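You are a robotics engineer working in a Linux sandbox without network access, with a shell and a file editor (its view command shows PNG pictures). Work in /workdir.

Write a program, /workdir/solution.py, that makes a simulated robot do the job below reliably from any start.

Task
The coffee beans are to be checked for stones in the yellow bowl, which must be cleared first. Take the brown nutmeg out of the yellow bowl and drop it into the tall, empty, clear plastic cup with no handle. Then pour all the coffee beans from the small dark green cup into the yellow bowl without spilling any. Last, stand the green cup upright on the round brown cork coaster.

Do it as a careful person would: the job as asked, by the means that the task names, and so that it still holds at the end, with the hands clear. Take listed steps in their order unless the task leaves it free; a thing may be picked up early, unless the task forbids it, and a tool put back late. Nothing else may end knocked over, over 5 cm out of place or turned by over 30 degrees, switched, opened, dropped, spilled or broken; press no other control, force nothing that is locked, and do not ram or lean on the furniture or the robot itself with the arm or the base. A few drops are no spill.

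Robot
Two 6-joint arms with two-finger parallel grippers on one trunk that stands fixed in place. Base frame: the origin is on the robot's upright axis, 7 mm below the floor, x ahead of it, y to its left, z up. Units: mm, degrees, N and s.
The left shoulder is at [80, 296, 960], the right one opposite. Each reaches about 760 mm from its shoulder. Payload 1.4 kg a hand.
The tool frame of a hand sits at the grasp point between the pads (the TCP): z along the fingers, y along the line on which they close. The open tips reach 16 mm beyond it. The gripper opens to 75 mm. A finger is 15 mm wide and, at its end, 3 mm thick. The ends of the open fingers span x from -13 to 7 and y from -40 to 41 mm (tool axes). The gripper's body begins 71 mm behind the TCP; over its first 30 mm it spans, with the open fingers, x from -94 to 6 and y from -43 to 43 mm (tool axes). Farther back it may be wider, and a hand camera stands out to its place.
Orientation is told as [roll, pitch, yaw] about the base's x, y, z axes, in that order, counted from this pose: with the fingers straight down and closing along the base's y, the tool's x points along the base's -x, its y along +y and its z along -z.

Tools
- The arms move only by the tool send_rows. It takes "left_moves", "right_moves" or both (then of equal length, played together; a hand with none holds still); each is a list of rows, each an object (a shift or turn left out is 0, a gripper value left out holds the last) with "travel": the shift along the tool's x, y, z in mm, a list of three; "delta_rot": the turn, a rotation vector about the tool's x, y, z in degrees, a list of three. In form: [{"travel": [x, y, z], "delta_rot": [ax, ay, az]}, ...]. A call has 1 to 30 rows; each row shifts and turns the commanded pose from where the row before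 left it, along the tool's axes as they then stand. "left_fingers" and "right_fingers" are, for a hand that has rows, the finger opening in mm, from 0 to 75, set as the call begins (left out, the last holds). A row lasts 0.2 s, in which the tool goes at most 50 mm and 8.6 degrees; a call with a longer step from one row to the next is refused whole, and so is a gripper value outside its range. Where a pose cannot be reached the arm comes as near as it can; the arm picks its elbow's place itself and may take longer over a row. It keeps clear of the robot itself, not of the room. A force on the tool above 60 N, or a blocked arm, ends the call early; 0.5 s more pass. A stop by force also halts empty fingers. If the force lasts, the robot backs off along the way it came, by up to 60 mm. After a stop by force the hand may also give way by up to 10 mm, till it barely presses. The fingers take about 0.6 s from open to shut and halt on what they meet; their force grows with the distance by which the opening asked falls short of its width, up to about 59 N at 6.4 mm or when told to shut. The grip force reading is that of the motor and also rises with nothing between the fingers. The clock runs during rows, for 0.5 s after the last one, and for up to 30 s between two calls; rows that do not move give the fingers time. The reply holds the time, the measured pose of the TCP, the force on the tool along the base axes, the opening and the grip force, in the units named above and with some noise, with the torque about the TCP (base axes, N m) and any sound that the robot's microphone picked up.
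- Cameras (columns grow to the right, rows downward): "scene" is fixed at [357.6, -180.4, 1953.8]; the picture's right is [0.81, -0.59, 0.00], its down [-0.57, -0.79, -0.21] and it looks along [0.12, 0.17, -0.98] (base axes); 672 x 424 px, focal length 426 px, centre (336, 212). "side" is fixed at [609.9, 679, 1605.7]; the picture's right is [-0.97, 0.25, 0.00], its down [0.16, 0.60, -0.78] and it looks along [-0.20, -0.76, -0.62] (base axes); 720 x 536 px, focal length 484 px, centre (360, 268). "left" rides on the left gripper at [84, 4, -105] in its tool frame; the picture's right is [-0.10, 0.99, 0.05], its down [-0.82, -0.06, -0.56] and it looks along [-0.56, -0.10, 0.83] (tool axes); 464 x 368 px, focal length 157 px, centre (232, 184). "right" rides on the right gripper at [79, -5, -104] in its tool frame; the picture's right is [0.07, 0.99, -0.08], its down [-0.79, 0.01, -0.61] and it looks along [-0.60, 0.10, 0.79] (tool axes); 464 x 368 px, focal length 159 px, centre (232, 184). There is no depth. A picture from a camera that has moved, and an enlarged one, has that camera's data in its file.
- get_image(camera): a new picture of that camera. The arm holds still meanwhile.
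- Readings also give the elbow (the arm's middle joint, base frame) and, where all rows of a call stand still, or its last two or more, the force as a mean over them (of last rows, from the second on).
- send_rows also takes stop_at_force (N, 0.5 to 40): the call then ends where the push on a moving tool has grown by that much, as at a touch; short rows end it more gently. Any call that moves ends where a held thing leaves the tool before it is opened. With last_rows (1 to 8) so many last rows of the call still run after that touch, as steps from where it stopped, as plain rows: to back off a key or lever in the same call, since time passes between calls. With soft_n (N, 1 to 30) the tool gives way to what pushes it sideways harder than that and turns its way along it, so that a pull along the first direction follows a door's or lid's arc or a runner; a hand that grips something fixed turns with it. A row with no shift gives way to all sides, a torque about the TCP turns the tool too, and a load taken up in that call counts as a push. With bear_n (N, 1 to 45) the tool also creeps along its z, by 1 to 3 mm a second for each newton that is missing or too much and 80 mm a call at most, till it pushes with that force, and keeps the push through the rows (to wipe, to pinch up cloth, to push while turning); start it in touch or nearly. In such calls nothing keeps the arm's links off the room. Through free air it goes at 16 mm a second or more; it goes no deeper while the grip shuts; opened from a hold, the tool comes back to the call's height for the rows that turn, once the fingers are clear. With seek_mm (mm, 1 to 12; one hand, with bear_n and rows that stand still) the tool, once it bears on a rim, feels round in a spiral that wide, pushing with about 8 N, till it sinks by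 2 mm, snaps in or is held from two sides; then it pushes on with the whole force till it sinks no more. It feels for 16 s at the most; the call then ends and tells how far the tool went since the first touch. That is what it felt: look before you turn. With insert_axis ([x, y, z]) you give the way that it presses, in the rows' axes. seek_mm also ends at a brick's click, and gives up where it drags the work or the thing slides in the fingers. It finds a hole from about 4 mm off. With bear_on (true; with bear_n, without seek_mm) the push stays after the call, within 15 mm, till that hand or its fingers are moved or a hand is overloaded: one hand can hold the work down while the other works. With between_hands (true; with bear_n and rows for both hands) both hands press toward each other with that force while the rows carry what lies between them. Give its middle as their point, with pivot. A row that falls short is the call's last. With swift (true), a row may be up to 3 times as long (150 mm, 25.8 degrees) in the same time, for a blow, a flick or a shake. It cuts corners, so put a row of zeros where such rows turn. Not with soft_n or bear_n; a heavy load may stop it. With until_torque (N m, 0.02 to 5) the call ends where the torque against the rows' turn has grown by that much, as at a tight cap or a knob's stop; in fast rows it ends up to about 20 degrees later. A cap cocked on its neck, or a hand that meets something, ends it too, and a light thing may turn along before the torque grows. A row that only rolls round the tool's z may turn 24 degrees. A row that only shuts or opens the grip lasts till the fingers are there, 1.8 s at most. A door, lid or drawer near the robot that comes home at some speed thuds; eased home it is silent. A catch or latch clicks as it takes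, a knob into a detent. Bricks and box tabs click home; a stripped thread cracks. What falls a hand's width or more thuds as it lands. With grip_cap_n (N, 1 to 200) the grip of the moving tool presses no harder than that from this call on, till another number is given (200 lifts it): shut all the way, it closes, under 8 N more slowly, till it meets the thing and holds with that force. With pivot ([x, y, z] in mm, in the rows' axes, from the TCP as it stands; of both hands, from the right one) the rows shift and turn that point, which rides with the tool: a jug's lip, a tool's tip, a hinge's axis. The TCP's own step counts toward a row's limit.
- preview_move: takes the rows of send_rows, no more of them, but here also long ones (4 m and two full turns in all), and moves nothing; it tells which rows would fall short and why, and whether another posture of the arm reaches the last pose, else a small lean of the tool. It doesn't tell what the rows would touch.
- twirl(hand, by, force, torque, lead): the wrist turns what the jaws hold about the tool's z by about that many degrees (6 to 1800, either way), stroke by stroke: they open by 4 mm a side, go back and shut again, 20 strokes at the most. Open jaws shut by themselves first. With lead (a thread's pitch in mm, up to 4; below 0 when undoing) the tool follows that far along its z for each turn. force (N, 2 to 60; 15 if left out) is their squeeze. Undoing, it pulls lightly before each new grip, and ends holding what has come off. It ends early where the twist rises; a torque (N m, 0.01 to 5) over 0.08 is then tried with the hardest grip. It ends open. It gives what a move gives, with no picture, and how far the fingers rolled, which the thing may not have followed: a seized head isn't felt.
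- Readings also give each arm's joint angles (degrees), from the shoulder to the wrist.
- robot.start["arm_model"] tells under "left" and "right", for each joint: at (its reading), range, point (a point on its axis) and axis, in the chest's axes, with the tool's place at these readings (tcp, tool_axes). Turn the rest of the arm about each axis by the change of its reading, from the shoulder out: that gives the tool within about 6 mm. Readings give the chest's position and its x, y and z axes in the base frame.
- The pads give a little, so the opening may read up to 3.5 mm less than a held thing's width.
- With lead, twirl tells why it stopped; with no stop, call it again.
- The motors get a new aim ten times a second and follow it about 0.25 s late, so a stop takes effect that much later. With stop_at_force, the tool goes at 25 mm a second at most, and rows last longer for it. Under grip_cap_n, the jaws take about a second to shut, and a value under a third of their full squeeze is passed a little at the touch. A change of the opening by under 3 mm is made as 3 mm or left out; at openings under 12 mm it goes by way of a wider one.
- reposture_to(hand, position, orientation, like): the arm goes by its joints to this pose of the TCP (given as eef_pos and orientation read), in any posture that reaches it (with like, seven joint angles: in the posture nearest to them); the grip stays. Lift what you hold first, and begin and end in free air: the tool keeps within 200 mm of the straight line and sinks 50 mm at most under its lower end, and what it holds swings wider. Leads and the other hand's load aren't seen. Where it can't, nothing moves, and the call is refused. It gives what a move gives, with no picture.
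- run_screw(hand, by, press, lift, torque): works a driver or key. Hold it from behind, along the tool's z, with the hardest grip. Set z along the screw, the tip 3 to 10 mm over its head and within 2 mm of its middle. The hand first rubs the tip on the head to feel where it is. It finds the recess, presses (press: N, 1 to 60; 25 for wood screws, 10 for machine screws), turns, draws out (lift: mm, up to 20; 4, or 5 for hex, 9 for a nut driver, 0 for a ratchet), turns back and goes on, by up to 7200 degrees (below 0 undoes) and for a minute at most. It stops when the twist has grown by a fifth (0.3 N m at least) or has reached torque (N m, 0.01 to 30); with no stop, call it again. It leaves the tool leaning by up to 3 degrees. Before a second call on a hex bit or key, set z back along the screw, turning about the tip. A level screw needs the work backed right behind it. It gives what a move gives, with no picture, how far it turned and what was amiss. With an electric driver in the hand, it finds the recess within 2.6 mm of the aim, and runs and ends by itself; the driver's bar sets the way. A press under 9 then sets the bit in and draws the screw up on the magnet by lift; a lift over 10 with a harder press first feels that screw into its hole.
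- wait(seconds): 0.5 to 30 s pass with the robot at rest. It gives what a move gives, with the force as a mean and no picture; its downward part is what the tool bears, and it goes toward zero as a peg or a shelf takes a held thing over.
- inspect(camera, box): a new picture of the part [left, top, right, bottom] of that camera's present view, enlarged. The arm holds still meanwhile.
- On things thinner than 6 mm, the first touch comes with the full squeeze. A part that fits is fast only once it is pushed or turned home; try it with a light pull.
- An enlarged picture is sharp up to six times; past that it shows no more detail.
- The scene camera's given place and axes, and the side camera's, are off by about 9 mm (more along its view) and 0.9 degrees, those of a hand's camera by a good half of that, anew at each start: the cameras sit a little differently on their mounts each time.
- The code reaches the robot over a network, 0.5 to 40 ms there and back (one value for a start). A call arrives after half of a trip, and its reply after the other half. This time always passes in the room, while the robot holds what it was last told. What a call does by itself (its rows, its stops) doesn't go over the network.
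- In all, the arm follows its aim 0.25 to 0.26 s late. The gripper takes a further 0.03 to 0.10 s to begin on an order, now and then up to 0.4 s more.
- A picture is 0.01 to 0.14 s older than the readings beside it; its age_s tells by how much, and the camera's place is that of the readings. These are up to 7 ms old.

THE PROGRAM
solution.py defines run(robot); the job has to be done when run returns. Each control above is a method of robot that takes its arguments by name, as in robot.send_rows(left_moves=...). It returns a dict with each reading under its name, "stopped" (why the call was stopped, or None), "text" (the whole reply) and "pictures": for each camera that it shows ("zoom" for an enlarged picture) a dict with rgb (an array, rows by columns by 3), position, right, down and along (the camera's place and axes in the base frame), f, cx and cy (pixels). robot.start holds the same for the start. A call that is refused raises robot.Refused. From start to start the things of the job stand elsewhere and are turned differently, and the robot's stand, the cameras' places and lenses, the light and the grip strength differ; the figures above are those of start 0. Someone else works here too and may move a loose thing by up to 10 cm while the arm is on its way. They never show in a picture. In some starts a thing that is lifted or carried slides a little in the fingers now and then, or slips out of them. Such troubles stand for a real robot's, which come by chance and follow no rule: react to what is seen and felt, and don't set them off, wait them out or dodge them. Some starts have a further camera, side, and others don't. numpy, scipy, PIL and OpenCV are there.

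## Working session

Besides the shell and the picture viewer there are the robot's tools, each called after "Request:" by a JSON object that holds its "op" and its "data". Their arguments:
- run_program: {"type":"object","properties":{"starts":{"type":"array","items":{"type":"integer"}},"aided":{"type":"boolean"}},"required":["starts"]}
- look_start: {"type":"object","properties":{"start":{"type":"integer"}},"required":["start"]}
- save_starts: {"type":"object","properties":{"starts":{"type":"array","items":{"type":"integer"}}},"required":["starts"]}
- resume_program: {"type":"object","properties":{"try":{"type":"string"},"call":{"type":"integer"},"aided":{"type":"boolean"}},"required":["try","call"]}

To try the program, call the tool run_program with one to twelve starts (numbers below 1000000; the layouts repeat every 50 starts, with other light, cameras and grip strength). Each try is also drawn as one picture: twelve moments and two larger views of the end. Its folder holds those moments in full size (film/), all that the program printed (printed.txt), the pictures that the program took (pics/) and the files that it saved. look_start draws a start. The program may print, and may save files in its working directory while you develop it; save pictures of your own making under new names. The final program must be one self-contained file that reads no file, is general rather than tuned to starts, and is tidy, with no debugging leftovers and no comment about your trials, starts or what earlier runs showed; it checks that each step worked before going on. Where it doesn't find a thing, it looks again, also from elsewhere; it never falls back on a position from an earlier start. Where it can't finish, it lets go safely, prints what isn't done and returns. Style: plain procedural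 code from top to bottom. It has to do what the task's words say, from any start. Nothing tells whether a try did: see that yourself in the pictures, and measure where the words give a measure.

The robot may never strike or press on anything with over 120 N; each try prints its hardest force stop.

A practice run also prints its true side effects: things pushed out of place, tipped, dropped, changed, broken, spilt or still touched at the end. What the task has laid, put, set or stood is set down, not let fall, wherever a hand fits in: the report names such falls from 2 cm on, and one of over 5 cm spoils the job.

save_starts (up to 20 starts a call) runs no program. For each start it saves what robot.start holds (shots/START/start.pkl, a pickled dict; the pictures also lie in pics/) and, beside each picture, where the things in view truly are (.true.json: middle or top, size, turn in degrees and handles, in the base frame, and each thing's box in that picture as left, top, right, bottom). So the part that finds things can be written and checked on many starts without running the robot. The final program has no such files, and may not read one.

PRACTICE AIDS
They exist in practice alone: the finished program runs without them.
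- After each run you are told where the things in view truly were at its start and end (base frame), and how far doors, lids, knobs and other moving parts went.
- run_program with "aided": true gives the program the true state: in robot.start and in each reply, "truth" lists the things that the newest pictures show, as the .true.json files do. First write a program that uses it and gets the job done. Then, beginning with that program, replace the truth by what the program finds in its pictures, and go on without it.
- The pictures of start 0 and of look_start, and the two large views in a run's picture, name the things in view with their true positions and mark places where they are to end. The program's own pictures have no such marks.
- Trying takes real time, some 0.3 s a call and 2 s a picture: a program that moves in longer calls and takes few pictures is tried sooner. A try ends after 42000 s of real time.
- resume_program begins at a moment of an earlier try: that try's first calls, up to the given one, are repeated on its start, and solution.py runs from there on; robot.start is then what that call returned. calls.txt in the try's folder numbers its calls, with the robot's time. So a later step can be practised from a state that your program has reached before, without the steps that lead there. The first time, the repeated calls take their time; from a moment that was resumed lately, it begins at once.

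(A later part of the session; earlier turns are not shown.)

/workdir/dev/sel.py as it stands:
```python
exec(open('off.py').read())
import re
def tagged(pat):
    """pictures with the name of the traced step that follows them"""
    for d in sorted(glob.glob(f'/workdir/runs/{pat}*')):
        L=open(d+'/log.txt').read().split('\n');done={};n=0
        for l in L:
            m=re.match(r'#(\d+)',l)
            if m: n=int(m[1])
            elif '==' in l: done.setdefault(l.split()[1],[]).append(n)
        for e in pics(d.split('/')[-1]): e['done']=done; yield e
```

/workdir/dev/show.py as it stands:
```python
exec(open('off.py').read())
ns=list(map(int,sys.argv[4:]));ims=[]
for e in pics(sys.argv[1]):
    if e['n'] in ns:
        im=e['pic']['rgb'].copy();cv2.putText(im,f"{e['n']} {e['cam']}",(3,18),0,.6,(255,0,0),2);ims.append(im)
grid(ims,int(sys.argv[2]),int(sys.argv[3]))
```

```bash
cd /workdir/dev && cat plan.py; cat kin.py
```

```text
# ---------------------------------------------------------------- keeping clear of things

def hand_balls(width):
    """The gripper and its camera as balls: x, y, z in tool axes, and radius."""
    half = width / 2
    finger = [(1, half + 1, 11, 6), (-3, half + 4, -20, 10), (-33, half + 4, -27, 10)]
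    finger += [(x, half + 16, -52, 9) for x in (-2, -30, -58, -85)]
    slide = [(x, y, -75, 13) for x in (-82, -44, -6) for y in (-31, 0, 31)] + [(-76, 0, -92, 16)]
    motor = [(-44, 0, z, 32) for z in (-105, -135)]
    camera = [(x, 0, -112, 9) for x in (0, 20, 40, 60)] + [(90, 0, -113, 18)]
    return np.array(finger + [(x, -y, z, r) for x, y, z, r in finger] + slide + motor + camera, float)


def cup_balls(held):
    """The held cup's rim, waist and foot as balls in tool axes; held is its pose in tool axes."""
    points = placed([(34.0, 63.0), (30.5, 32.0), (27.0, 2.0)], held)[::4]
    return np.c_[points, np.full(len(points), 2.0)]


def tool_balls(job, hand):
    """The hand as it is now, with the cup if it holds that."""
    balls = hand_balls(opening(job, hand))
    return np.r_[balls, cup_balls(job["held"])] if job["holder"] == hand else balls


def robot_balls(job, hand, tcp, axes, balls):
    """Middles and radii of the tool's balls and of the wrist and forearm, for true tool poses."""
    joints = solve_arm(job["arms"][hand], *as_read(job, hand, tcp, axes))[2] + job["mean"][SLOTS[hand]][3:]
    elbow, cuff, wrist, motor = np.moveaxis(joints, -2, 0)
    arm = np.stack([wrist, motor, cuff, 0.7 * cuff + 0.3 * elbow, 0.35 * cuff + 0.65 * elbow, elbow], -2)
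    tool = tcp[..., None, :] + balls[:, :3] @ np.swapaxes(axes, -1, -2)
    return np.concatenate([tool, arm], -2), np.r_[balls[:, 3], 40, 42, 48, 48, 48, 48]


def rise_over(gap, radii, top):
    """How high balls must be to clear an edge that is top high and gap away to the side."""
    return np.where(gap < radii, top + np.sqrt(np.maximum(radii ** 2 - np.maximum(gap, 0) ** 2, 0)), 0)


def map_cell(points):
    cells = np.clip(np.round((points[..., :2] - MAP_CELLS[0, 0]) / MAP_STEP).astype(int), 0, np.array(MAP_CELLS.shape[:2]) - 1)
    return cells[..., 0], cells[..., 1]


def lift_needed(job, middles, radii, margin, ignore=()):
    """By how much sets of balls must rise to keep the margin from things, and half of it from the counter."""
    def away(name):
        return np.hypot(middles[..., 0] - foot(job, name)[0], middles[..., 1] - foot(job, name)[1])

    padded = radii + margin
    rim, top = PROFILES["bowl"][0]
    out = away("bowl")
    wall_radii, wall_heights = np.array(PROFILES["bowl"][::-1]).T
    inside = np.interp(out + 0.7 * padded, wall_radii - BOWL_FLOOR, np.maximum(wall_heights, BOWL_FLOOR)) + 0.7 * padded
    least = np.maximum(radii + margin / 2, np.maximum(inside * (out < rim), rise_over(np.abs(out - rim), padded, top + 1)))
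    posts = {"shaker": SHAKER_TOP, "cup": (36.0, 65.0 + job["heights"]["cup"]), "coaster": (48.0, COASTER_TOP - margin / 2)}
    for name, (radius, top) in posts.items():
        if name in job["known"] and name not in ignore:
            least = np.maximum(least, rise_over(away(name) - radius, padded, top))
    cells = map_cell(middles)
    for top, gaps in job["clutter"]:
        near = gaps[cells] < padded
        least[near] = np.maximum(least[near], rise_over(gaps[cells][near], np.broadcast_to(padded, near.shape)[near], top))
    return (least + table_height(job) - middles[..., 2]).max(-1)


def pose_cost(job, hand, tcp, axes, shifts, balls, ignore=()):
    """How awkward tool poses are, each with some shifts: by nearness to the arm's limits and to things. Infinite if impossible."""
    tcp, axes = np.broadcast_arrays(tcp[..., None], axes)
    places = np.array([tcp[..., 0] + shift for shift in shifts])
    spare = np.min([slack(job, hand, place, axes) for place in places], 0)
    cost, possible = np.full(spare.shape, np.inf), spare > 1
    if possible.any():
        middles, radii = robot_balls(job, hand, places[:, possible], np.repeat([axes[possible]], len(shifts), 0), balls)
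        cost[possible] = 120 / spare[possible]
        for margin, price in ((0, np.inf), (6, 60), (12, 30), (20, 12), (30, 5)):
            cost[possible] += np.where(lift_needed(job, middles, radii, margin, ignore).max(0) > 0, price, 0)
    return cost


def map_clutter(job, picture):
    """Note how far each cell is from the counter's front edge and, for some heights, from anything else that may stand that high."""
    table = table_height(job)
    _, strength, light = np.moveaxis(picture["hsv"], -1, 0)
    level = np.log(light + 0.05)
    edges = np.hypot(cv2.Sobel(level, -1, 1, 0), cv2.Sobel(level, -1, 0, 1)) > 0.36
    bare = (strength < 0.3) & (light > 0.24) & ~edges
    known = [foot(job, name) + body(np.add(profile, [14, 0])) for name, profile in PROFILES.items()]
    known.append(foot(job, "shaker") + body(np.add(SHAKER_RINGS + [SHAKER_TOP], [16, 0])))
    for hand in HANDS:
        middles, radii = robot_balls(job, hand, *hand_pose(job, hand), hand_balls(75))
        known.append((middles[:, None] + CIRCLE[::4] * (radii[:, None, None] + 35)).reshape(-1, 3))
    known = np.any([hull_mask(picture, project(picture, points)) for points in known], 0)
    per_mm = picture["f"] / (picture["position"][2] - table)
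    other = np.zeros(bare.shape, np.uint8)
    for contour in blobs(~bare & ~known, 0):
        if np.ptp(contour, axis=0).max() > 32 * per_mm:
            other |= hull_mask(picture, contour) & ~bare & ~known
    other = cv2.morphologyEx(other, cv2.MORPH_CLOSE, cv2.getStructuringElement(cv2.MORPH_ELLIPSE, (int(60 * per_mm) | 1,) * 2))

    def at(mask, height):
        points = np.dstack([MAP_CELLS, np.full(MAP_CELLS.shape[:2], table + height)])
        return sample(mask.astype(np.float32), project(picture, points)) > 0.5

    # The counter's front edge is the straight line that best parts bare counter from what is nearer the robot.
    votes = np.where(at(bare, 0), -1, at(~bare & ~known, 0)) * (MAP_CELLS[..., 1] > foot(job, "bowl")[1] - 200)
    fronts = [MAP_CELLS @ [1, slope] < x for slope in np.arange(-0.2, 0.21, 0.025) for x in range(240, 560, 10)]
    job["counter"] = ndimage.distance_transform_edt(~max(fronts, key=lambda front: votes[front].sum())) * MAP_STEP
    standing = job["counter"] > 24
    for name, shadow in (("bowl", 135), ("cup", 70)):
        standing &= np.linalg.norm(MAP_CELLS - foot(job, name)[:2], axis=-1) > shadow
    job["clutter"] = []
    for height in (10, 40, 70, 100, 130, 190):
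        standing = ndimage.binary_opening(standing & at(other, height), np.ones((4, 4)))
        if standing.any():
            job["clutter"].append((height + (30 if height < 130 else 60), ndimage.distance_transform_edt(~standing) * MAP_STEP))


def choose_route(job, hand, goal):
    """Readings along a short, smooth way to a pose that keeps clear of things and keeps a held cup from tipping."""
    arm, held = job["arms"][hand], job["held"] if job["holder"] == hand else None
    first, last = (solve_arm(arm, *pose)[0] for pose in (job["aims"][hand], as_read(job, hand, *goal)))
    low, high = np.min([first, last, arm["range"][:, 0] + 5], 0), np.max([first, last, arm["range"][:, 1] - 5], 0)
    balls = tool_balls(job, hand)

    def route(bends, part):
        part = part[:, None]
        bulge = 6.75 * part * (1 - part) * ((1 - part) * bends[:, None, :6] + part * bends[:, None, 6:])
        angles = np.clip(first + (last - first) * part + bulge, low, high)
        tcp, axes = tool_pose(arm, angles.reshape(-1, 6))
        return tcp.reshape(len(bends), -1, 3), axes.reshape(len(bends), -1, 3, 3), angles

    def cost(bends):
        tcp, axes, angles = route(bends, np.linspace(0, 1, 24))
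        total = np.linalg.norm(np.diff(tcp, axis=1), axis=-1).sum(1) + 2 * np.linalg.norm(np.diff(angles, axis=1), axis=-1).sum(1)
        solved, spare, _ = solve_arm(arm, tcp, axes)
        total += 100 * (np.maximum(4 - spare, 0) + np.abs(solved - angles).max(-1)).sum(1)
        tcp, axes = as_true(job, hand, tcp, axes)
        middles, radii = robot_balls(job, hand, tcp, axes, balls)
        for margin, price in ((12, 20), (36, 2)):
            total += price * np.maximum(lift_needed(job, middles, radii, margin, () if held is None else ("cup",)), 0).sum(1)
        if held is not None:
            tilt = np.degrees(np.arccos(np.clip((axes @ held[3:])[..., 2], -1, 1)))
            total += 20 * np.maximum(tilt - np.interp(range(24), [0, 9, 14, 23], [tilt[0, 0], 15, 15, tilt[0, -1]]) - 8, 0).sum(1)
        return total

    dice = np.random.default_rng(0)
    best, spread = np.zeros((1, 12)), np.full(12, 12.0)
    for _ in range(12):
        tries = np.r_[best, best.mean(0) + spread * dice.standard_normal((40, 12))]
        best = tries[np.argsort(cost(tries))[:8]]
        spread = 0.6 * spread + 0.4 * best.std(0)
    part = np.linspace(0, 1, 100)
    tcp, _, angles = route(best[:1], part)
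    effort = np.maximum(np.linalg.norm(np.diff(tcp[0], axis=0), axis=1) / 26, np.linalg.norm(np.diff(angles[0], axis=0), axis=1) / 7)
    effort = np.r_[0, np.cumsum(effort + 1e-6)]
    eased = (1 - np.cos(np.linspace(0, np.pi, int(1.3 * effort[-1]) + 3)[1:])) / 2
    tcp, axes, _ = route(best[:1], np.interp(eased * effort[-1], effort, part))
    return list(zip(tcp[0], axes[0]))


def travel(job, hand, tcp, axes):
    return send(job, hand, choose_route(job, hand, (tcp, axes)))


# ---------------------------------------------------------------- planning grips and the pour

HEADINGS = np.arange(-180, 180, 5.0)
POURING_GRIPS = [(-44, 49, 4), (-36, 49, 4)]  # lean, height of the TCP above the cup's foot, and how far it is short of its axis
REACHING_GRIPS = [(40, 48, 4), (48, 47, 4), (55, 47, 4), (60, 50, 6), (64, 54, 8), (66, 57, 11)]
NUTMEG_OPENING = 50
NUTMEG_DEPTH = 8.0  # how far beyond the TCP the held nutmeg's middle lies
POUR_TILTS = np.arange(45, 136, 10.0)


def grip_pose(lean, height, short):
    """The cup's pose in tool axes for a grip."""
    axes = attitude(0, lean)
    return np.r_[axes.T @ [short * np.sign(lean), 0, -height], axes.T @ UP]


def upright(held):
    """Tool axes that keep the held cup upright, with the fingers pointing ahead."""
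    side = unit(np.cross(held[3:], [0, 0, 1]))
    return np.array([np.cross(side, held[3:]), side, held[3:]])


def within_reach(job, hand, tcp, axes):
    """The pose, drawn in toward the shoulder as far as the arm needs to reach it."""
    places = tcp + np.arange(0, 101, 5)[:, None] * unit((job["arms"][hand]["base"] - tcp) * [1, 1, 0])
    return places[np.minimum(slack(job, hand, places, np.array([axes] * len(places))), 6).argmax()], axes


def turn_cost(job, hand, tcp, axes):
    """A small price on turning the joints far from how they stand."""
    arm = job["arms"][hand]
    change = solve_arm(arm, *as_read(job, hand, tcp, axes))[0] - solve_arm(arm, *job["aims"][hand])[0]
    return np.sqrt(np.linalg.norm(change[..., 4:], axis=-1)) + 0.03 * np.linalg.norm(change, axis=-1)


def cheapest(job, hand, cost, tcp, axes, shifts):
    """A plan from the best of many poses: its cost, its goal, and the shifted pose from which the hand sets out for it."""
    cost = cost + turn_cost(job, hand, tcp, axes)
    best = np.unravel_index(cost.argmin(), cost.shape)
    start = within_reach(job, hand, (tcp + shifts)[best], axes[best])
    return {"cost": cost[best], "goal": (tcp[best], axes[best]), "start": start}


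def plan_nutmeg_grip(job, hand, spot, squared):
    """The plan for gripping the nutmeg on a spot; at the heading squared, the pads meet its sides flat."""
    middle = spot + UP * (NUTMEG_MIDDLE + 4)
    swerve, lean = np.meshgrid(np.arange(-70, 71, 5.0), np.arange(10, 53, 2.0))
    heading = heading_to(job, hand, middle) + swerve
    askew = np.abs((heading - squared + 45) % 90 - 45)
    axes = attitude(heading, lean)
    tcp, balls = middle - NUTMEG_DEPTH * axes[..., 2], hand_balls(NUTMEG_OPENING)
    cost = pose_cost(job, hand, tcp, axes, [0 * UP, 25 * UP], balls[balls[:, 2] < 0]) + askew ** 2 / 40 + 0.2 * np.abs(lean - 25)
    return cheapest(job, hand, cost, tcp, axes, 110 * UP)


def plan_drop(job, hand):
    mouth = foot(job, "shaker") + UP * (SHAKER_TOP[1] + 2)
    swerve, lean = np.meshgrid(np.arange(-60, 61, 5.0), np.arange(20, 61, 2.0))
    axes = attitude(heading_to(job, hand, mouth) + swerve, lean)
    tcp, balls = mouth - NUTMEG_DEPTH * axes[..., 2], hand_balls(NUTMEG_OPENING)
    cost = pose_cost(job, hand, tcp, axes, [0 * UP, 50 * UP], balls, ("shaker",)) + 0.1 * np.abs(swerve) + 0.2 * lean
    return cheapest(job, hand, cost, tcp, axes, 50 * UP)


def standing_poses(job, hand, held, spots):
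    """Costs and tool poses of holding the cup, from each side, as it stands on spots."""
    axes = about(UP, HEADINGS) @ upright(held)
    tcp = spots[..., None, :] - axes @ held[:3]
    return pose_cost(job, hand, tcp, axes, [0 * UP, 12 * UP, -50 * axes[..., 2]], hand_balls(75), ("cup",)), tcp, axes


def plan_standing(job, hand, held, spot):
    """The plan for taking the cup from a spot or setting it down there."""
    cost, tcp, axes = standing_poses(job, hand, held, spot)
    if job["holder"]:
        inward = unit((job["arms"][hand]["base"] - spot) * [1, 1, 0])
        return cheapest(job, hand, cost, tcp, axes, 40 * UP + 90 * inward if held[3] > 0 else 60 * UP)
    return cheapest(job, hand, cost, tcp, axes, 35 * UP - 55 * axes[..., 2])


def plan_pour(job, hand, held):
    """The tilts and tool poses of the pour that keeps the cup's lip lowest over the middle of the bowl."""
    balls = np.r_[hand_balls(68), cup_balls(held)]
    bowl, level = foot(job, "bowl"), upright(held)
    inward = unit((job["arms"][hand]["base"] - bowl) * [1, 1, 0])

    def poses(tilt, spout, heading, short):
        tipped = about(UP, heading) @ about([0, 1, 0], tilt)
        axes = tipped @ about(UP, spout) @ level
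        tcp = bowl + short[..., None] * inward - 12 * about(UP, heading)[..., 0] - tipped @ [34, 0, 65] - axes @ held[:3]
        middles = tcp[..., None, :] + balls[:, :3] @ np.swapaxes(axes, -1, -2)
        return tcp, axes, np.maximum(lift_needed(job, middles, balls[:, 3], 18, ("cup",)), 50)

    choices = [POUR_TILTS, np.arange(-120, 121, 10.0), heading_to(job, hand, bowl) + np.arange(40, 321, 10.0), np.arange(0, 41, 10.0)]
    spout, heading, short = np.meshgrid(*choices[1:], indexing="ij")
    change = -1.5 * np.abs(np.mgrid[-1:2, -1:2, -1:2]).sum(0)
    totals = []
    for tilt in POUR_TILTS:
        tcp, axes, lip = poses(tilt, spout, heading, short)
        awkward = pose_cost(job, hand, tcp + lip[..., None] * UP, axes, [0 * UP, 8 * UP], balls[:0], ("cup",))
        risk = lip + short ** 2 / 15 + (tilt > 80) * 3 * np.maximum(np.abs(spout) - 60, 0)
        cost = np.minimum(awkward / 2, np.inf if tilt < 130 else 60) + risk * (1 if 80 < tilt < 120 else 0.2)
        totals.append(cost + (ndimage.grey_erosion(totals[-1], structure=change, mode="nearest") if totals else 2 * turn_cost(job, hand, tcp, axes)))
    if not np.isfinite(totals[-1].min()):
        return {"cost": np.inf}
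    cells, path = np.moveaxis(np.indices(spout.shape), 0, -1), []
    for total in totals[::-1]:
        steps = np.abs(cells - path[0]) if path else 0 * cells
        path.insert(0, np.unravel_index(np.where(steps.max(-1) < 2, total + 1.5 * steps.sum(-1), np.inf).argmin(), total.shape))
    tilts = np.arange(POUR_TILTS[0], POUR_TILTS[-1] + 1)
    smooth = [ndimage.uniform_filter1d(np.interp(tilts, POUR_TILTS, values[index]), 11, mode="nearest")
              for values, index in zip(choices[1:], np.transpose(path))]
    tcp, axes, lip = poses(tilts, *smooth)
    tcp += UP * ndimage.uniform_filter1d(ndimage.maximum_filter1d(lip, 5), 9, mode="nearest")[:, None]
    possible = np.cumprod(slack(job, hand, tcp, axes) > 0.5).sum()
    if possible == 0 or tilts[possible - 1] < 120:
        return {"cost": np.inf}
    start = within_reach(job, hand, tcp[0] + 25 * UP, axes[0])
    return {"cost": totals[-1].min() / 5, "start": start, "poses": list(zip(tcp, axes))[:possible]}


def free_spots(job):
    """Spots on the bare counter where the cup may stand for a while."""
    spots = np.c_[MAP_CELLS[::3, ::3].reshape(-1, 2), np.full(MAP_CELLS[::3, ::3, 0].size, table_height(job))]
    free = (job["counter"][map_cell(spots)] > 75) & in_work_area(spots) & (np.linalg.norm(spots - foot(job, "bowl"), axis=1) < 420)
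    for name, gap in (("bowl", 150), ("coaster", 100), ("shaker", 150)):
        free &= np.linalg.norm(spots - foot(job, name), axis=1) > gap
    for _, gaps in job["clutter"]:
        free &= gaps[map_cell(spots)] > 70
    return spots[free]
import numpy as np
import cv2
from scipy import ndimage
from scipy.optimize import least_squares
from scipy.spatial.transform import Rotation

UP = np.array([0.0, 0.0, 1.0])
FINGERS_DOWN = np.diag([-1.0, 1.0, -1.0])
HANDS = ("left", "right")


def unit(vector):
    return vector / np.linalg.norm(vector)


def angle_between(a, b):
    return np.degrees(np.arccos(np.clip(unit(a) @ unit(b), -1, 1)))


def turn(vector):
    """Rotation matrix of a rotation vector in degrees."""
    return Rotation.from_rotvec(np.asarray(vector, float), degrees=True).as_matrix()


def turn_of(matrix):
    """Rotation vector in degrees of a rotation matrix."""
    return Rotation.from_matrix(matrix).as_rotvec(degrees=True)


def about(axis, degrees):
    """Rotation matrices about one axis, for an angle or an array of angles."""
    vectors = np.multiply.outer(degrees, axis)
    return turn(vectors.reshape(-1, 3)).reshape(np.shape(degrees) + (3, 3))


def attitude(heading, lean):
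    """Tool axes: fingers down, leant forward, then turned to the heading. Leant forward, the camera is below the fingers."""
    return about(UP, heading) @ about([0, -1, 0], lean) @ FINGERS_DOWN


def read_pose(reply, hand):
    axes = Rotation.from_euler("xyz", reply[hand + "_orientation"], degrees=True).as_matrix() @ FINGERS_DOWN
    return np.array(reply[hand + "_eef_pos"], float), axes


def build_arm(start, hand):
    """Link lengths, joint zeros and joint ranges of one arm, from the robot's own model."""
    model = start["arm_model"][hand]
    used = [i for i, axis in enumerate(model["axis"]) if any(axis)]
    chest = np.array(start["chest position"], float)
    point = np.array(model["point"], float)[used] + chest
    axis = np.array(model["axis"], float)[used]
    tcp, axes = np.array(model["tcp"], float) + chest, np.array(model["tool_axes"], float).T
    wrist = point[5] + axis[5] * ((point[4] - point[5]) @ axis[5])
    ahead = np.cross(axis[1], UP)
    chain = [point[1], point[2], point[3], wrist]
    arm = {
        "base": np.array([point[0][0], point[0][1], point[1][2]]),
        "shoulder": (point[1] - point[0]) @ ahead,
        "links": [np.linalg.norm(np.cross(b - a, axis[1])) for a, b in zip(chain, chain[1:])],
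        "wrist": axes.T @ (wrist - tcp),
        "sign": np.sign([axis[0][2], 1, 1, 1, axis[4] @ np.cross(axes[:, 2], axis[1]), axis[5] @ axes[:, 2]]),
        "zero": np.zeros(6),
        "range": np.array(model["range"], float)[used],
    }
    arm["zero"] = np.array(model["at"], float)[used] - solve_arm(arm, tcp, axes)[0]
    return arm


def solve_arm(arm, tcp, axes):
    """Joint angles, spare reach in mm, and the places of elbow, forearm's end, wrist and wrist motor for tool poses."""
    upper, fore, neck = arm["links"]
    wrist = tcp + axes @ arm["wrist"]
    offset = wrist - arm["base"]
    swing = np.arctan2(offset[..., 1], offset[..., 0])
    ahead = np.stack([np.cos(swing), np.sin(swing), 0 * swing], -1)
    side = np.cross(UP, ahead)
    along = axes[..., 2]
    pitch = np.arctan2(-along[..., 2], (along * ahead).sum(-1)) + np.pi / 2
    splay = np.arcsin(np.clip((along * side).sum(-1), -1, 1))
    neck_way = ahead * np.sin(pitch)[..., None] + UP * np.cos(pitch)[..., None]
    hinge = np.cross(side, neck_way)
    roll = np.arctan2(-(axes[..., 1] * hinge).sum(-1), (axes[..., 0] * hinge).sum(-1))
    cuff = wrist - neck * neck_way
    shoulder = arm["base"] + arm["shoulder"] * ahead
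    out, high = ((cuff - shoulder) * ahead).sum(-1), (cuff - shoulder)[..., 2]
    span = np.hypot(out, high)
    bend = np.arccos(np.clip((span ** 2 - upper ** 2 - fore ** 2) / (2 * upper * fore), -1, 1))
    lift = np.arctan2(out, high) - np.arctan2(fore * np.sin(bend), upper + fore * np.cos(bend))
    elbow = shoulder + upper * (ahead * np.sin(lift)[..., None] + UP * np.cos(lift)[..., None])
    angles = np.degrees(np.stack([swing, lift, bend, pitch - lift - bend, splay, roll], -1))
    return angles * arm["sign"] + arm["zero"], upper + fore - span, np.stack([elbow, cuff, wrist, wrist - 52 * hinge], -2)


def tool_pose(arm, angles):
    """Tool poses for rows of joint angles; the inverse of solve_arm."""
    swing, lift, bend, tip, splay, roll = np.radians((np.atleast_2d(angles) - arm["zero"]) * arm["sign"]).T
    slopes = np.cumsum([lift, bend, tip], 0).T
    out, high = arm["shoulder"] + np.sin(slopes) @ arm["links"], np.cos(slopes) @ arm["links"]
    wrist = arm["base"] + np.stack([out * np.cos(swing), out * np.sin(swing), high], -1)
    neck = Rotation.from_euler("ZY", np.stack([swing, slopes[:, 2]], -1))
    axes = (neck * Rotation.from_euler("XZ", np.stack([-splay, roll], -1))).as_matrix()
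    return wrist - axes @ arm["wrist"], axes


def arm_slack(arm, tcp, axes):
    """How far tool poses are from the arm's limits (degrees of a joint or mm of reach); below 0 is out of reach."""
    angles, spare, _ = solve_arm(arm, tcp, axes)
    ends = np.minimum(angles - arm["range"][:, 0], arm["range"][:, 1] - angles).min(-1)
    return np.minimum(ends, spare)
```

View /workdir/runs/019_start1012/film.png

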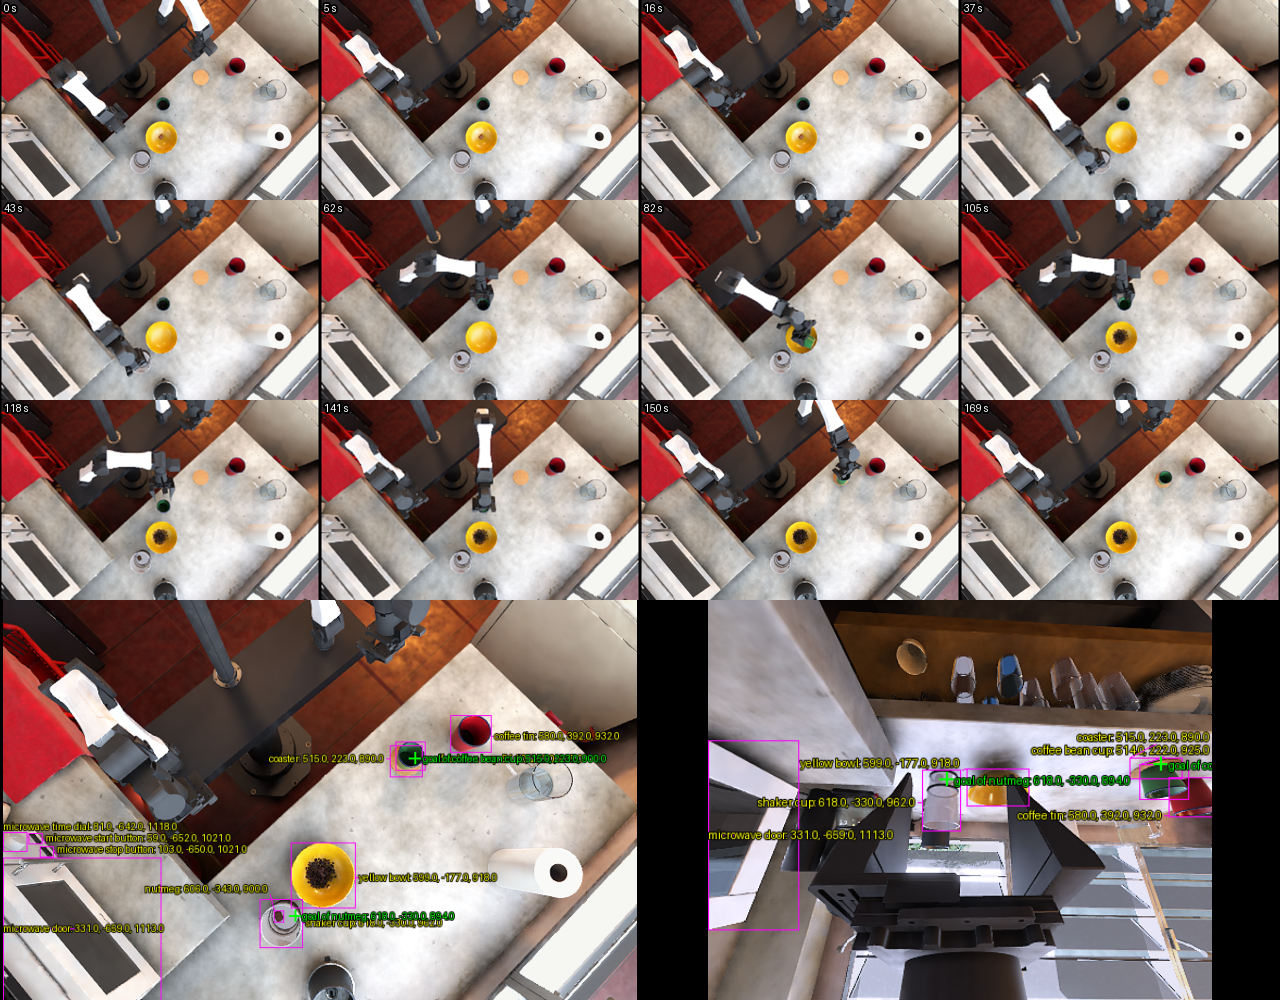

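View /workdir/runs/019_start1012/film/10_150s.png

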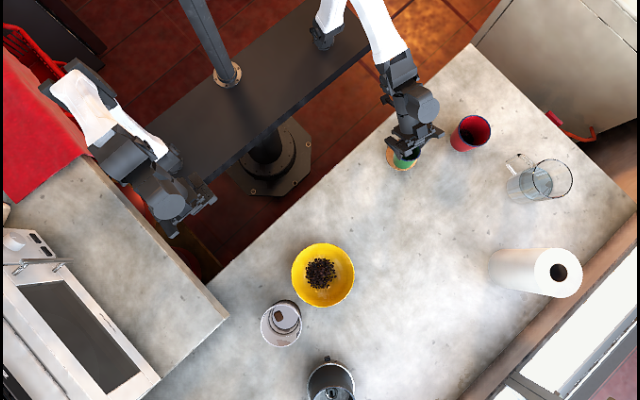

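```bash
cd /workdir/dev && cat ../runs/019_start1012/printed.txt | tail; sed -n 108,146p ../runs/019_start1012/calls.txt | cut -c1-200; python3 show.py 019_start1012 3 500 110 113 114 124 125 129 132 133 143
```

```text
108 140.5 s send_rows
109 141.6 s send_rows
110 141.7 s inspect
111 146.2 s send_rows
112 146.2 s inspect
113 146.4 s get_image
114 146.5 s inspect
115 147.9 s send_rows
116 148.6 s send_rows
117 149.3 s send_rows
118 150.0 s send_rows
119 150.1 s inspect
120 150.3 s get_image
121 150.4 s inspect
122 150.5 s inspect
123 150.6 s inspect
124 150.8 s inspect
125 150.9 s get_image
126 151.1 s inspect
127 151.3 s inspect
128 151.5 s inspect
129 151.7 s get_image
130 153.7 s send_rows
131 153.7 s inspect
132 153.9 s get_image
133 154.0 s inspect
134 155.4 s send_rows
135 156.1 s send_rows
136 156.8 s send_rows
137 157.5 s send_rows
138 159.8 s send_rows
139 160.8 s send_rows
140 162.1 s send_rows
141 164.0 s send_rows
142 165.1 s send_rows
143 165.1 s get_image
144 168.4 s send_rows
145 168.4 s inspect
146 168.7 s inspect
```

View /workdir/dev/m.png

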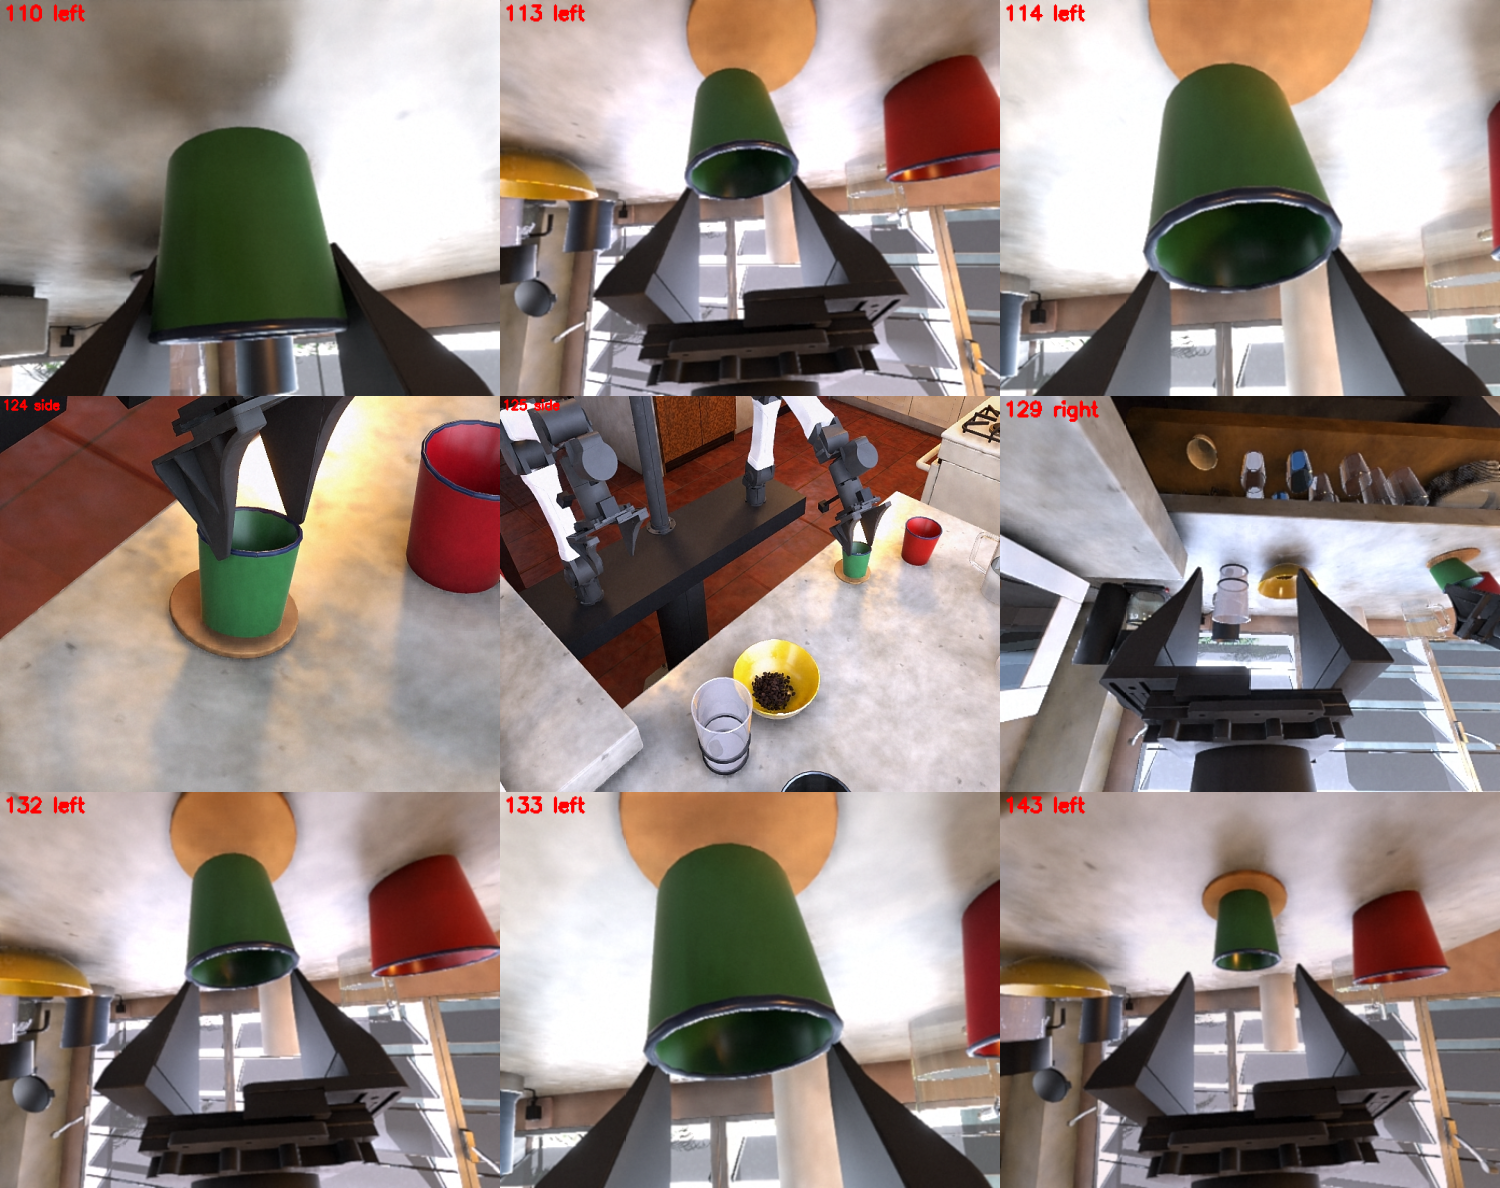

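```bash
cd /workdir/dev && cat t13.py; cat off.py; cat harness.py; cat an.py
```

```text
exec(open('sel.py').read())
out={};fits=[]
for e in tagged(sys.argv[1]):
    job=e['job'];h=job['holder']
    if not h or e['cam']!=h or e['n']-1 not in e['done']['measure_held_cup']+e['done'].get('partial',[]) or 'pour' not in e['done']: continue
    job['robot']=None;shoot=lambda *a:e['pic'];p,ex=held_cup_picture(job);tcp,axes=hand_pose(job,h)
    tilt=angle_between(ex[3:],UP);after=e['n']>e['done']['pour'][0]
    if job['held'][3]>0:
        mm=p['f']/np.linalg.norm(ex[:3]-p['position']);r,g,b=np.moveaxis(cv2.GaussianBlur(p['rgb'].astype(np.float32),(0,0),mm),-1,0)
        ins=hull_mask(p,project(p,placed([(27,65)],ex)));gr=(g-r)/(g+r+4);ref=np.percentile(gr[ins],80)
        out.setdefault(('up' if tilt<20 else 'tilt','empty' if after else 'full'),[]).append(int((ins&(gr<0)&(r<1.0*np.percentile(g[ins],70))).sum()/mm**2))
    best=None
    for c in coloured_patches(p,'cup',ex[2]):
        f=fit_outline(p,'cup',c,unit(ex[3:]),.1)
        if f and(best is None or f['match']>best['match']): best=f
    if best: fits.append(np.r_[job['held'][3]>0,best['match']*10,best['fill']*10,axes.T@(best['pose'][:3]+49*unit(best['pose'][3:])-ex[:3]-49*ex[3:]),57*axes.T@np.cross(ex[3:],unit(best['pose'][3:]))])

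F=np.array(fits);F=F[(F[:,1]>9)&(abs(F[:,2]-10)<.4)&(abs(F[:,4])<2.5)&(np.hypot(F[:,6],F[:,8])<4)&(np.linalg.norm(F[:,3:6],axis=1)<14)]
for k in(1,0): print(np.percentile(F[F[:,0]==k,1:],[0,10,50,90,100],axis=0),(F[:,0]==k).sum())
from common import *
import time,sys,types,os
for f in ('kin.py','vis.py','act.py','plan.py','steps.py'):
    if os.path.exists(f): exec(compile(open(f).read(),f,'exec'))
np.set_printoptions(precision=1,suppress=True,linewidth=220)
NM={'bowl':'yellow bowl','cup':'coffee bean cup','coaster':'coaster','shaker':'shaker cup','nutmeg':'nutmeg'}
def room(s):
    T=truth(s);b=np.array(T['yellow bowl']['centre']);R=turn([0,0,T['yellow bowl']['yaw']+86])
    return {n:((b+R@(np.array(p+(0,))-[557,-72,0]))[:2],r,h) for n,p,r,h in[('tin',(519,497),45,90),('jug',(716,478),52,150),('handle',(640,473),15,130),('roll',(884,289),58,240),('frother',(812,-419),60,150)]}
def scene_job(s,true=False):
    d=start(s);job=new_job(types.SimpleNamespace(start=d,get_image=lambda camera:d))
    look(job,'scene',list(PROFILES));p=look(job,'scene',['shaker']);map_clutter(job,p)
    if true:
        T=truth(s);job['known']=set(THINGS);job['mean'][0]=T['yellow bowl']['foot_top_z'][0]
        for n in THINGS: job['mean'][SLOTS[n]][:2]=T[NM[n]]['centre'][:2]
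    return job,p
def pics(pat):
    for f in sorted(glob.glob(f'/workdir/runs/{pat}*/pics.pkl')):
        for e in pickle.load(open(f,'rb')): e['run']=f.split('/')[3]; yield e
def grid(ims,cols,w,name='m.png'):
    h=int(w*ims[0].shape[0]/ims[0].shape[1]);ims=[cv2.resize(i,(w,h),interpolation=cv2.INTER_AREA) for i in ims]
    ims+=[0*ims[0]]*(-len(ims)%cols);save(name,np.vstack([np.hstack(ims[i:i+cols]) for i in range(0,len(ims),cols)]))


# ======== development harness
import pickle as _pk, traceback as _tb, types as _ty, time as _time
np.set_printoptions(precision=1, suppress=True, linewidth=220)
_L = {"f": None, "T": {}, "pics": [], "rows": [], "n": 0, "job": None}
def _log(*a):
    print(*a, file=_L["f"], flush=True)
def _true(n):
    t = _L["T"].get({"bowl": "yellow bowl", "cup": "coffee bean cup", "shaker": "shaker cup"}.get(n, n))
    return None if t is None else np.array(t["centre"])
def _wrap(robot, name):
    def call(**kw):
        r = getattr(robot, name)(**kw); _L["n"] += 1
        for t in r.get("truth") or []:
            o = _L["T"].get(t["name"])
            if o and t["centre"][2] > 800 and not (t["name"] == "nutmeg" and any(9 < r.get(h + "_width", _L["job"]["reply"][h + "_width"]) < 47 for h in HANDS)) and not (t["name"] == "coffee bean cup" and _L["job"]["holder"]) and np.linalg.norm(np.array(o["centre"]) - t["centre"]) > 2.5: _log("   !! moved", t["name"], o["centre"], t["centre"])
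            _L["T"][t["name"]] = t
        if name == "send_rows":
            h = "left" if "left_moves" in kw else "right"
            extra = [l for l in r["text"].split("\n") if not l.startswith(("left_", "right_", "t:", "chest", "left joints", "right joints"))]
            p, R = read_pose(r, h); j = _L["job"]; a = j["aims"][h]; c = _L["T"].get("coffee bean cup"); note = ""
            _L["rows"].append({"h": h, "rows": kw[h + "_moves"], "aim": j["sent"][h], "want": a, "pose": (p, R), "q": np.delete(r[h + "_joint angles"], 2), "arm": j["arms"][h], "F": r[h + "_wrist_force"], "holder": j["holder"], "stopped": r["stopped"], "n": _L["n"]})
            if j["holder"] == h and c:
                tp, tR = as_true(j, h, p, R); ax = tR @ j["held"][3:]; mid = tp + tR @ j["held"][:3] + 32.5 * ax
                note = f"cuperr{(np.array(c['centre']) - _true('bowl') - mid + foot(j, 'bowl') + 30.5 * UP).round().astype(int)} tilt {c['tilt']}/{angle_between(ax, UP):.0f}"
                lip = placed([(34, 65)], np.r_[np.array(c['centre']) - 32.5 * ax, ax]); lip = lip[lip[:, 2].argmin()] - _true('bowl') + 30.5 * UP
                if c["tilt"] > 60: note += f" lip{lip.round().astype(int)}"
            _log(f"#{_L['n']} {h[0]} t{r['t']:.0f} n{len(kw[h+'_moves'])}", p.round().astype(int), "e", (p - a[0]).round().astype(int), "q", np.delete(np.round(r[h + "_joint angles"]), 2).astype(int), "F", int(np.linalg.norm(r[h + "_wrist_force"])), "w", r[h + "_width"],
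                 kw.get(h + "_fingers", ""), r["stopped"] or "", extra or "", note)
        for k, p in (r.get("pictures") or {}).items():
            j = _L["job"]
            _L["pics"].append({"n": _L["n"], "cam": kw.get("camera"), "pic": p, "truth": dict(_L["T"]), "job": _pk.loads(_pk.dumps({k: ({a: b for a, b in v.items() if a not in ("pictures", "truth")} if k == "reply" else v) for k, v in j.items() if k != "robot"}))})
        return r
    return call
_new_job, _look, _fuse, _run = new_job, look, fuse, run
def new_job(robot):
    _L["job"] = _new_job(robot); return _L["job"]
def fuse(*a):
    r = _fuse(*a); _L["costs"].append(round(r[2])); return r
def look(job, camera, *a, **k):
    _L["costs"] = []; p = _look(job, camera, *a, **k); m = job["mean"]
    _log(f"#{_L['n']} LOOK", camera, " ".join(f"{n}({f['match']:.2f}){foot(job, n)[:2] - (0 if _true(n) is None else _true(n)[:2])}x{m[SLOTS[n]][2]:.3f}" for n, f in p["shows"].items()), "z", round(m[0], 1), "err", m[SLOTS[camera]], _L["costs"])
    return p
def _short(v):
    if callable(v): return "f"
    if isinstance(v, np.ndarray): return str(v) if v.size < 8 else "arr"
    if isinstance(v, dict): return "{" + ",".join(f"{k}:{_short(x)}" for k, x in v.items()) + "}" if len(v) < 9 and "rgb" not in v and "gaps" not in v else "."
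    if isinstance(v, (tuple, list)): return "(" + ",".join(map(_short, v)) + ")" if len(v) < 6 else f"list{len(v)}"
    return f"{v:.2f}" if isinstance(v, (float, np.floating)) else str(v)[:40]
def _trace(name):
    f = globals()[name]
    def g(*a, **k):
        t = _time.process_time(); r = f(*a, **k); _log("  ==", name, _short(a[1:]), "->", _short(r), _L["job"]["held"] * [1, 1, 1, 57, 57, 57] if name == "measure_held_cup" and r else "", f"{_time.process_time()-t:.1f}s"); return r
    globals()[name] = g
for _n in "calibrate_mount settle find take_nutmeg drop_nutmeg take_cup measure_held_cup pour set_cup_down approach beans_left off_centre shift_seen lower_and_let_go travel choose_grip choose_stopover survey clear_bowl pour_beans stand_cup nutmeg_in_shaker".split():
    if _n in globals(): _trace(_n)
def run(robot):
    _L["f"] = open("log.txt", "w"); _L["T"] = {t["name"]: t for t in robot.start.get("truth") or []}
    proxy = _ty.SimpleNamespace(start=robot.start, Refused=robot.Refused, **{n: _wrap(robot, n) for n in ("send_rows", "get_image", "inspect", "wait", "preview_move")})
    try:
        _run(proxy)
    except Exception:
        _log(_tb.format_exc()); print(_tb.format_exc()[-100:])
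    finally:
        _pk.dump(_L["pics"], open("pics.pkl", "wb")); _pk.dump(_L["rows"], open("rows.pkl", "wb"))
import sys,glob,re,numpy as np
for d in sorted(glob.glob('/workdir/runs/'+sys.argv[1]+'*')):
    L=open(d+'/log.txt').read().split('\n');out=[]
    for i,l in enumerate(L):
        nxt=next((m for m in L[i:] if m.startswith('#')),'#end').split()[0]
        if '!! moved' in l:
            v=np.array(re.findall(r'-?\d+\.\d',l),float);st=next((m.split()[1] for m in L[i:] if '==' in m and m.split()[1] in('take_nutmeg','drop_nutmeg','take_cup','pour','set_cup_down','travel')),'')
            if not('nutmeg [' in l and st in('travel','drop_nutmeg') and np.linalg.norm(v[3:]-v[:3])>100): out.append(f"{nxt} {st}:{l.split('[')[0].split()[-1] if 'shaker' not in l else 'shaker'}{(v[3:]-v[:3]).astype(int).tolist()}".replace(', ',','))
        elif re.search(r'-> (False|None)',l) and not re.search('choose_|calibrate',l): out.append(nxt+' '+l.split()[1]+l.split()[2][:14]+'=F')
        elif re.search('Error|out of reach|stop|block|slip|left the|leaves',l) and 'choose_' not in l: out.append(nxt+' '+l[-90:])
    print(d.split('start')[-1],'|','; '.join(out)[:int(sys.argv[2]) if len(sys.argv)>2 else 600])
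```

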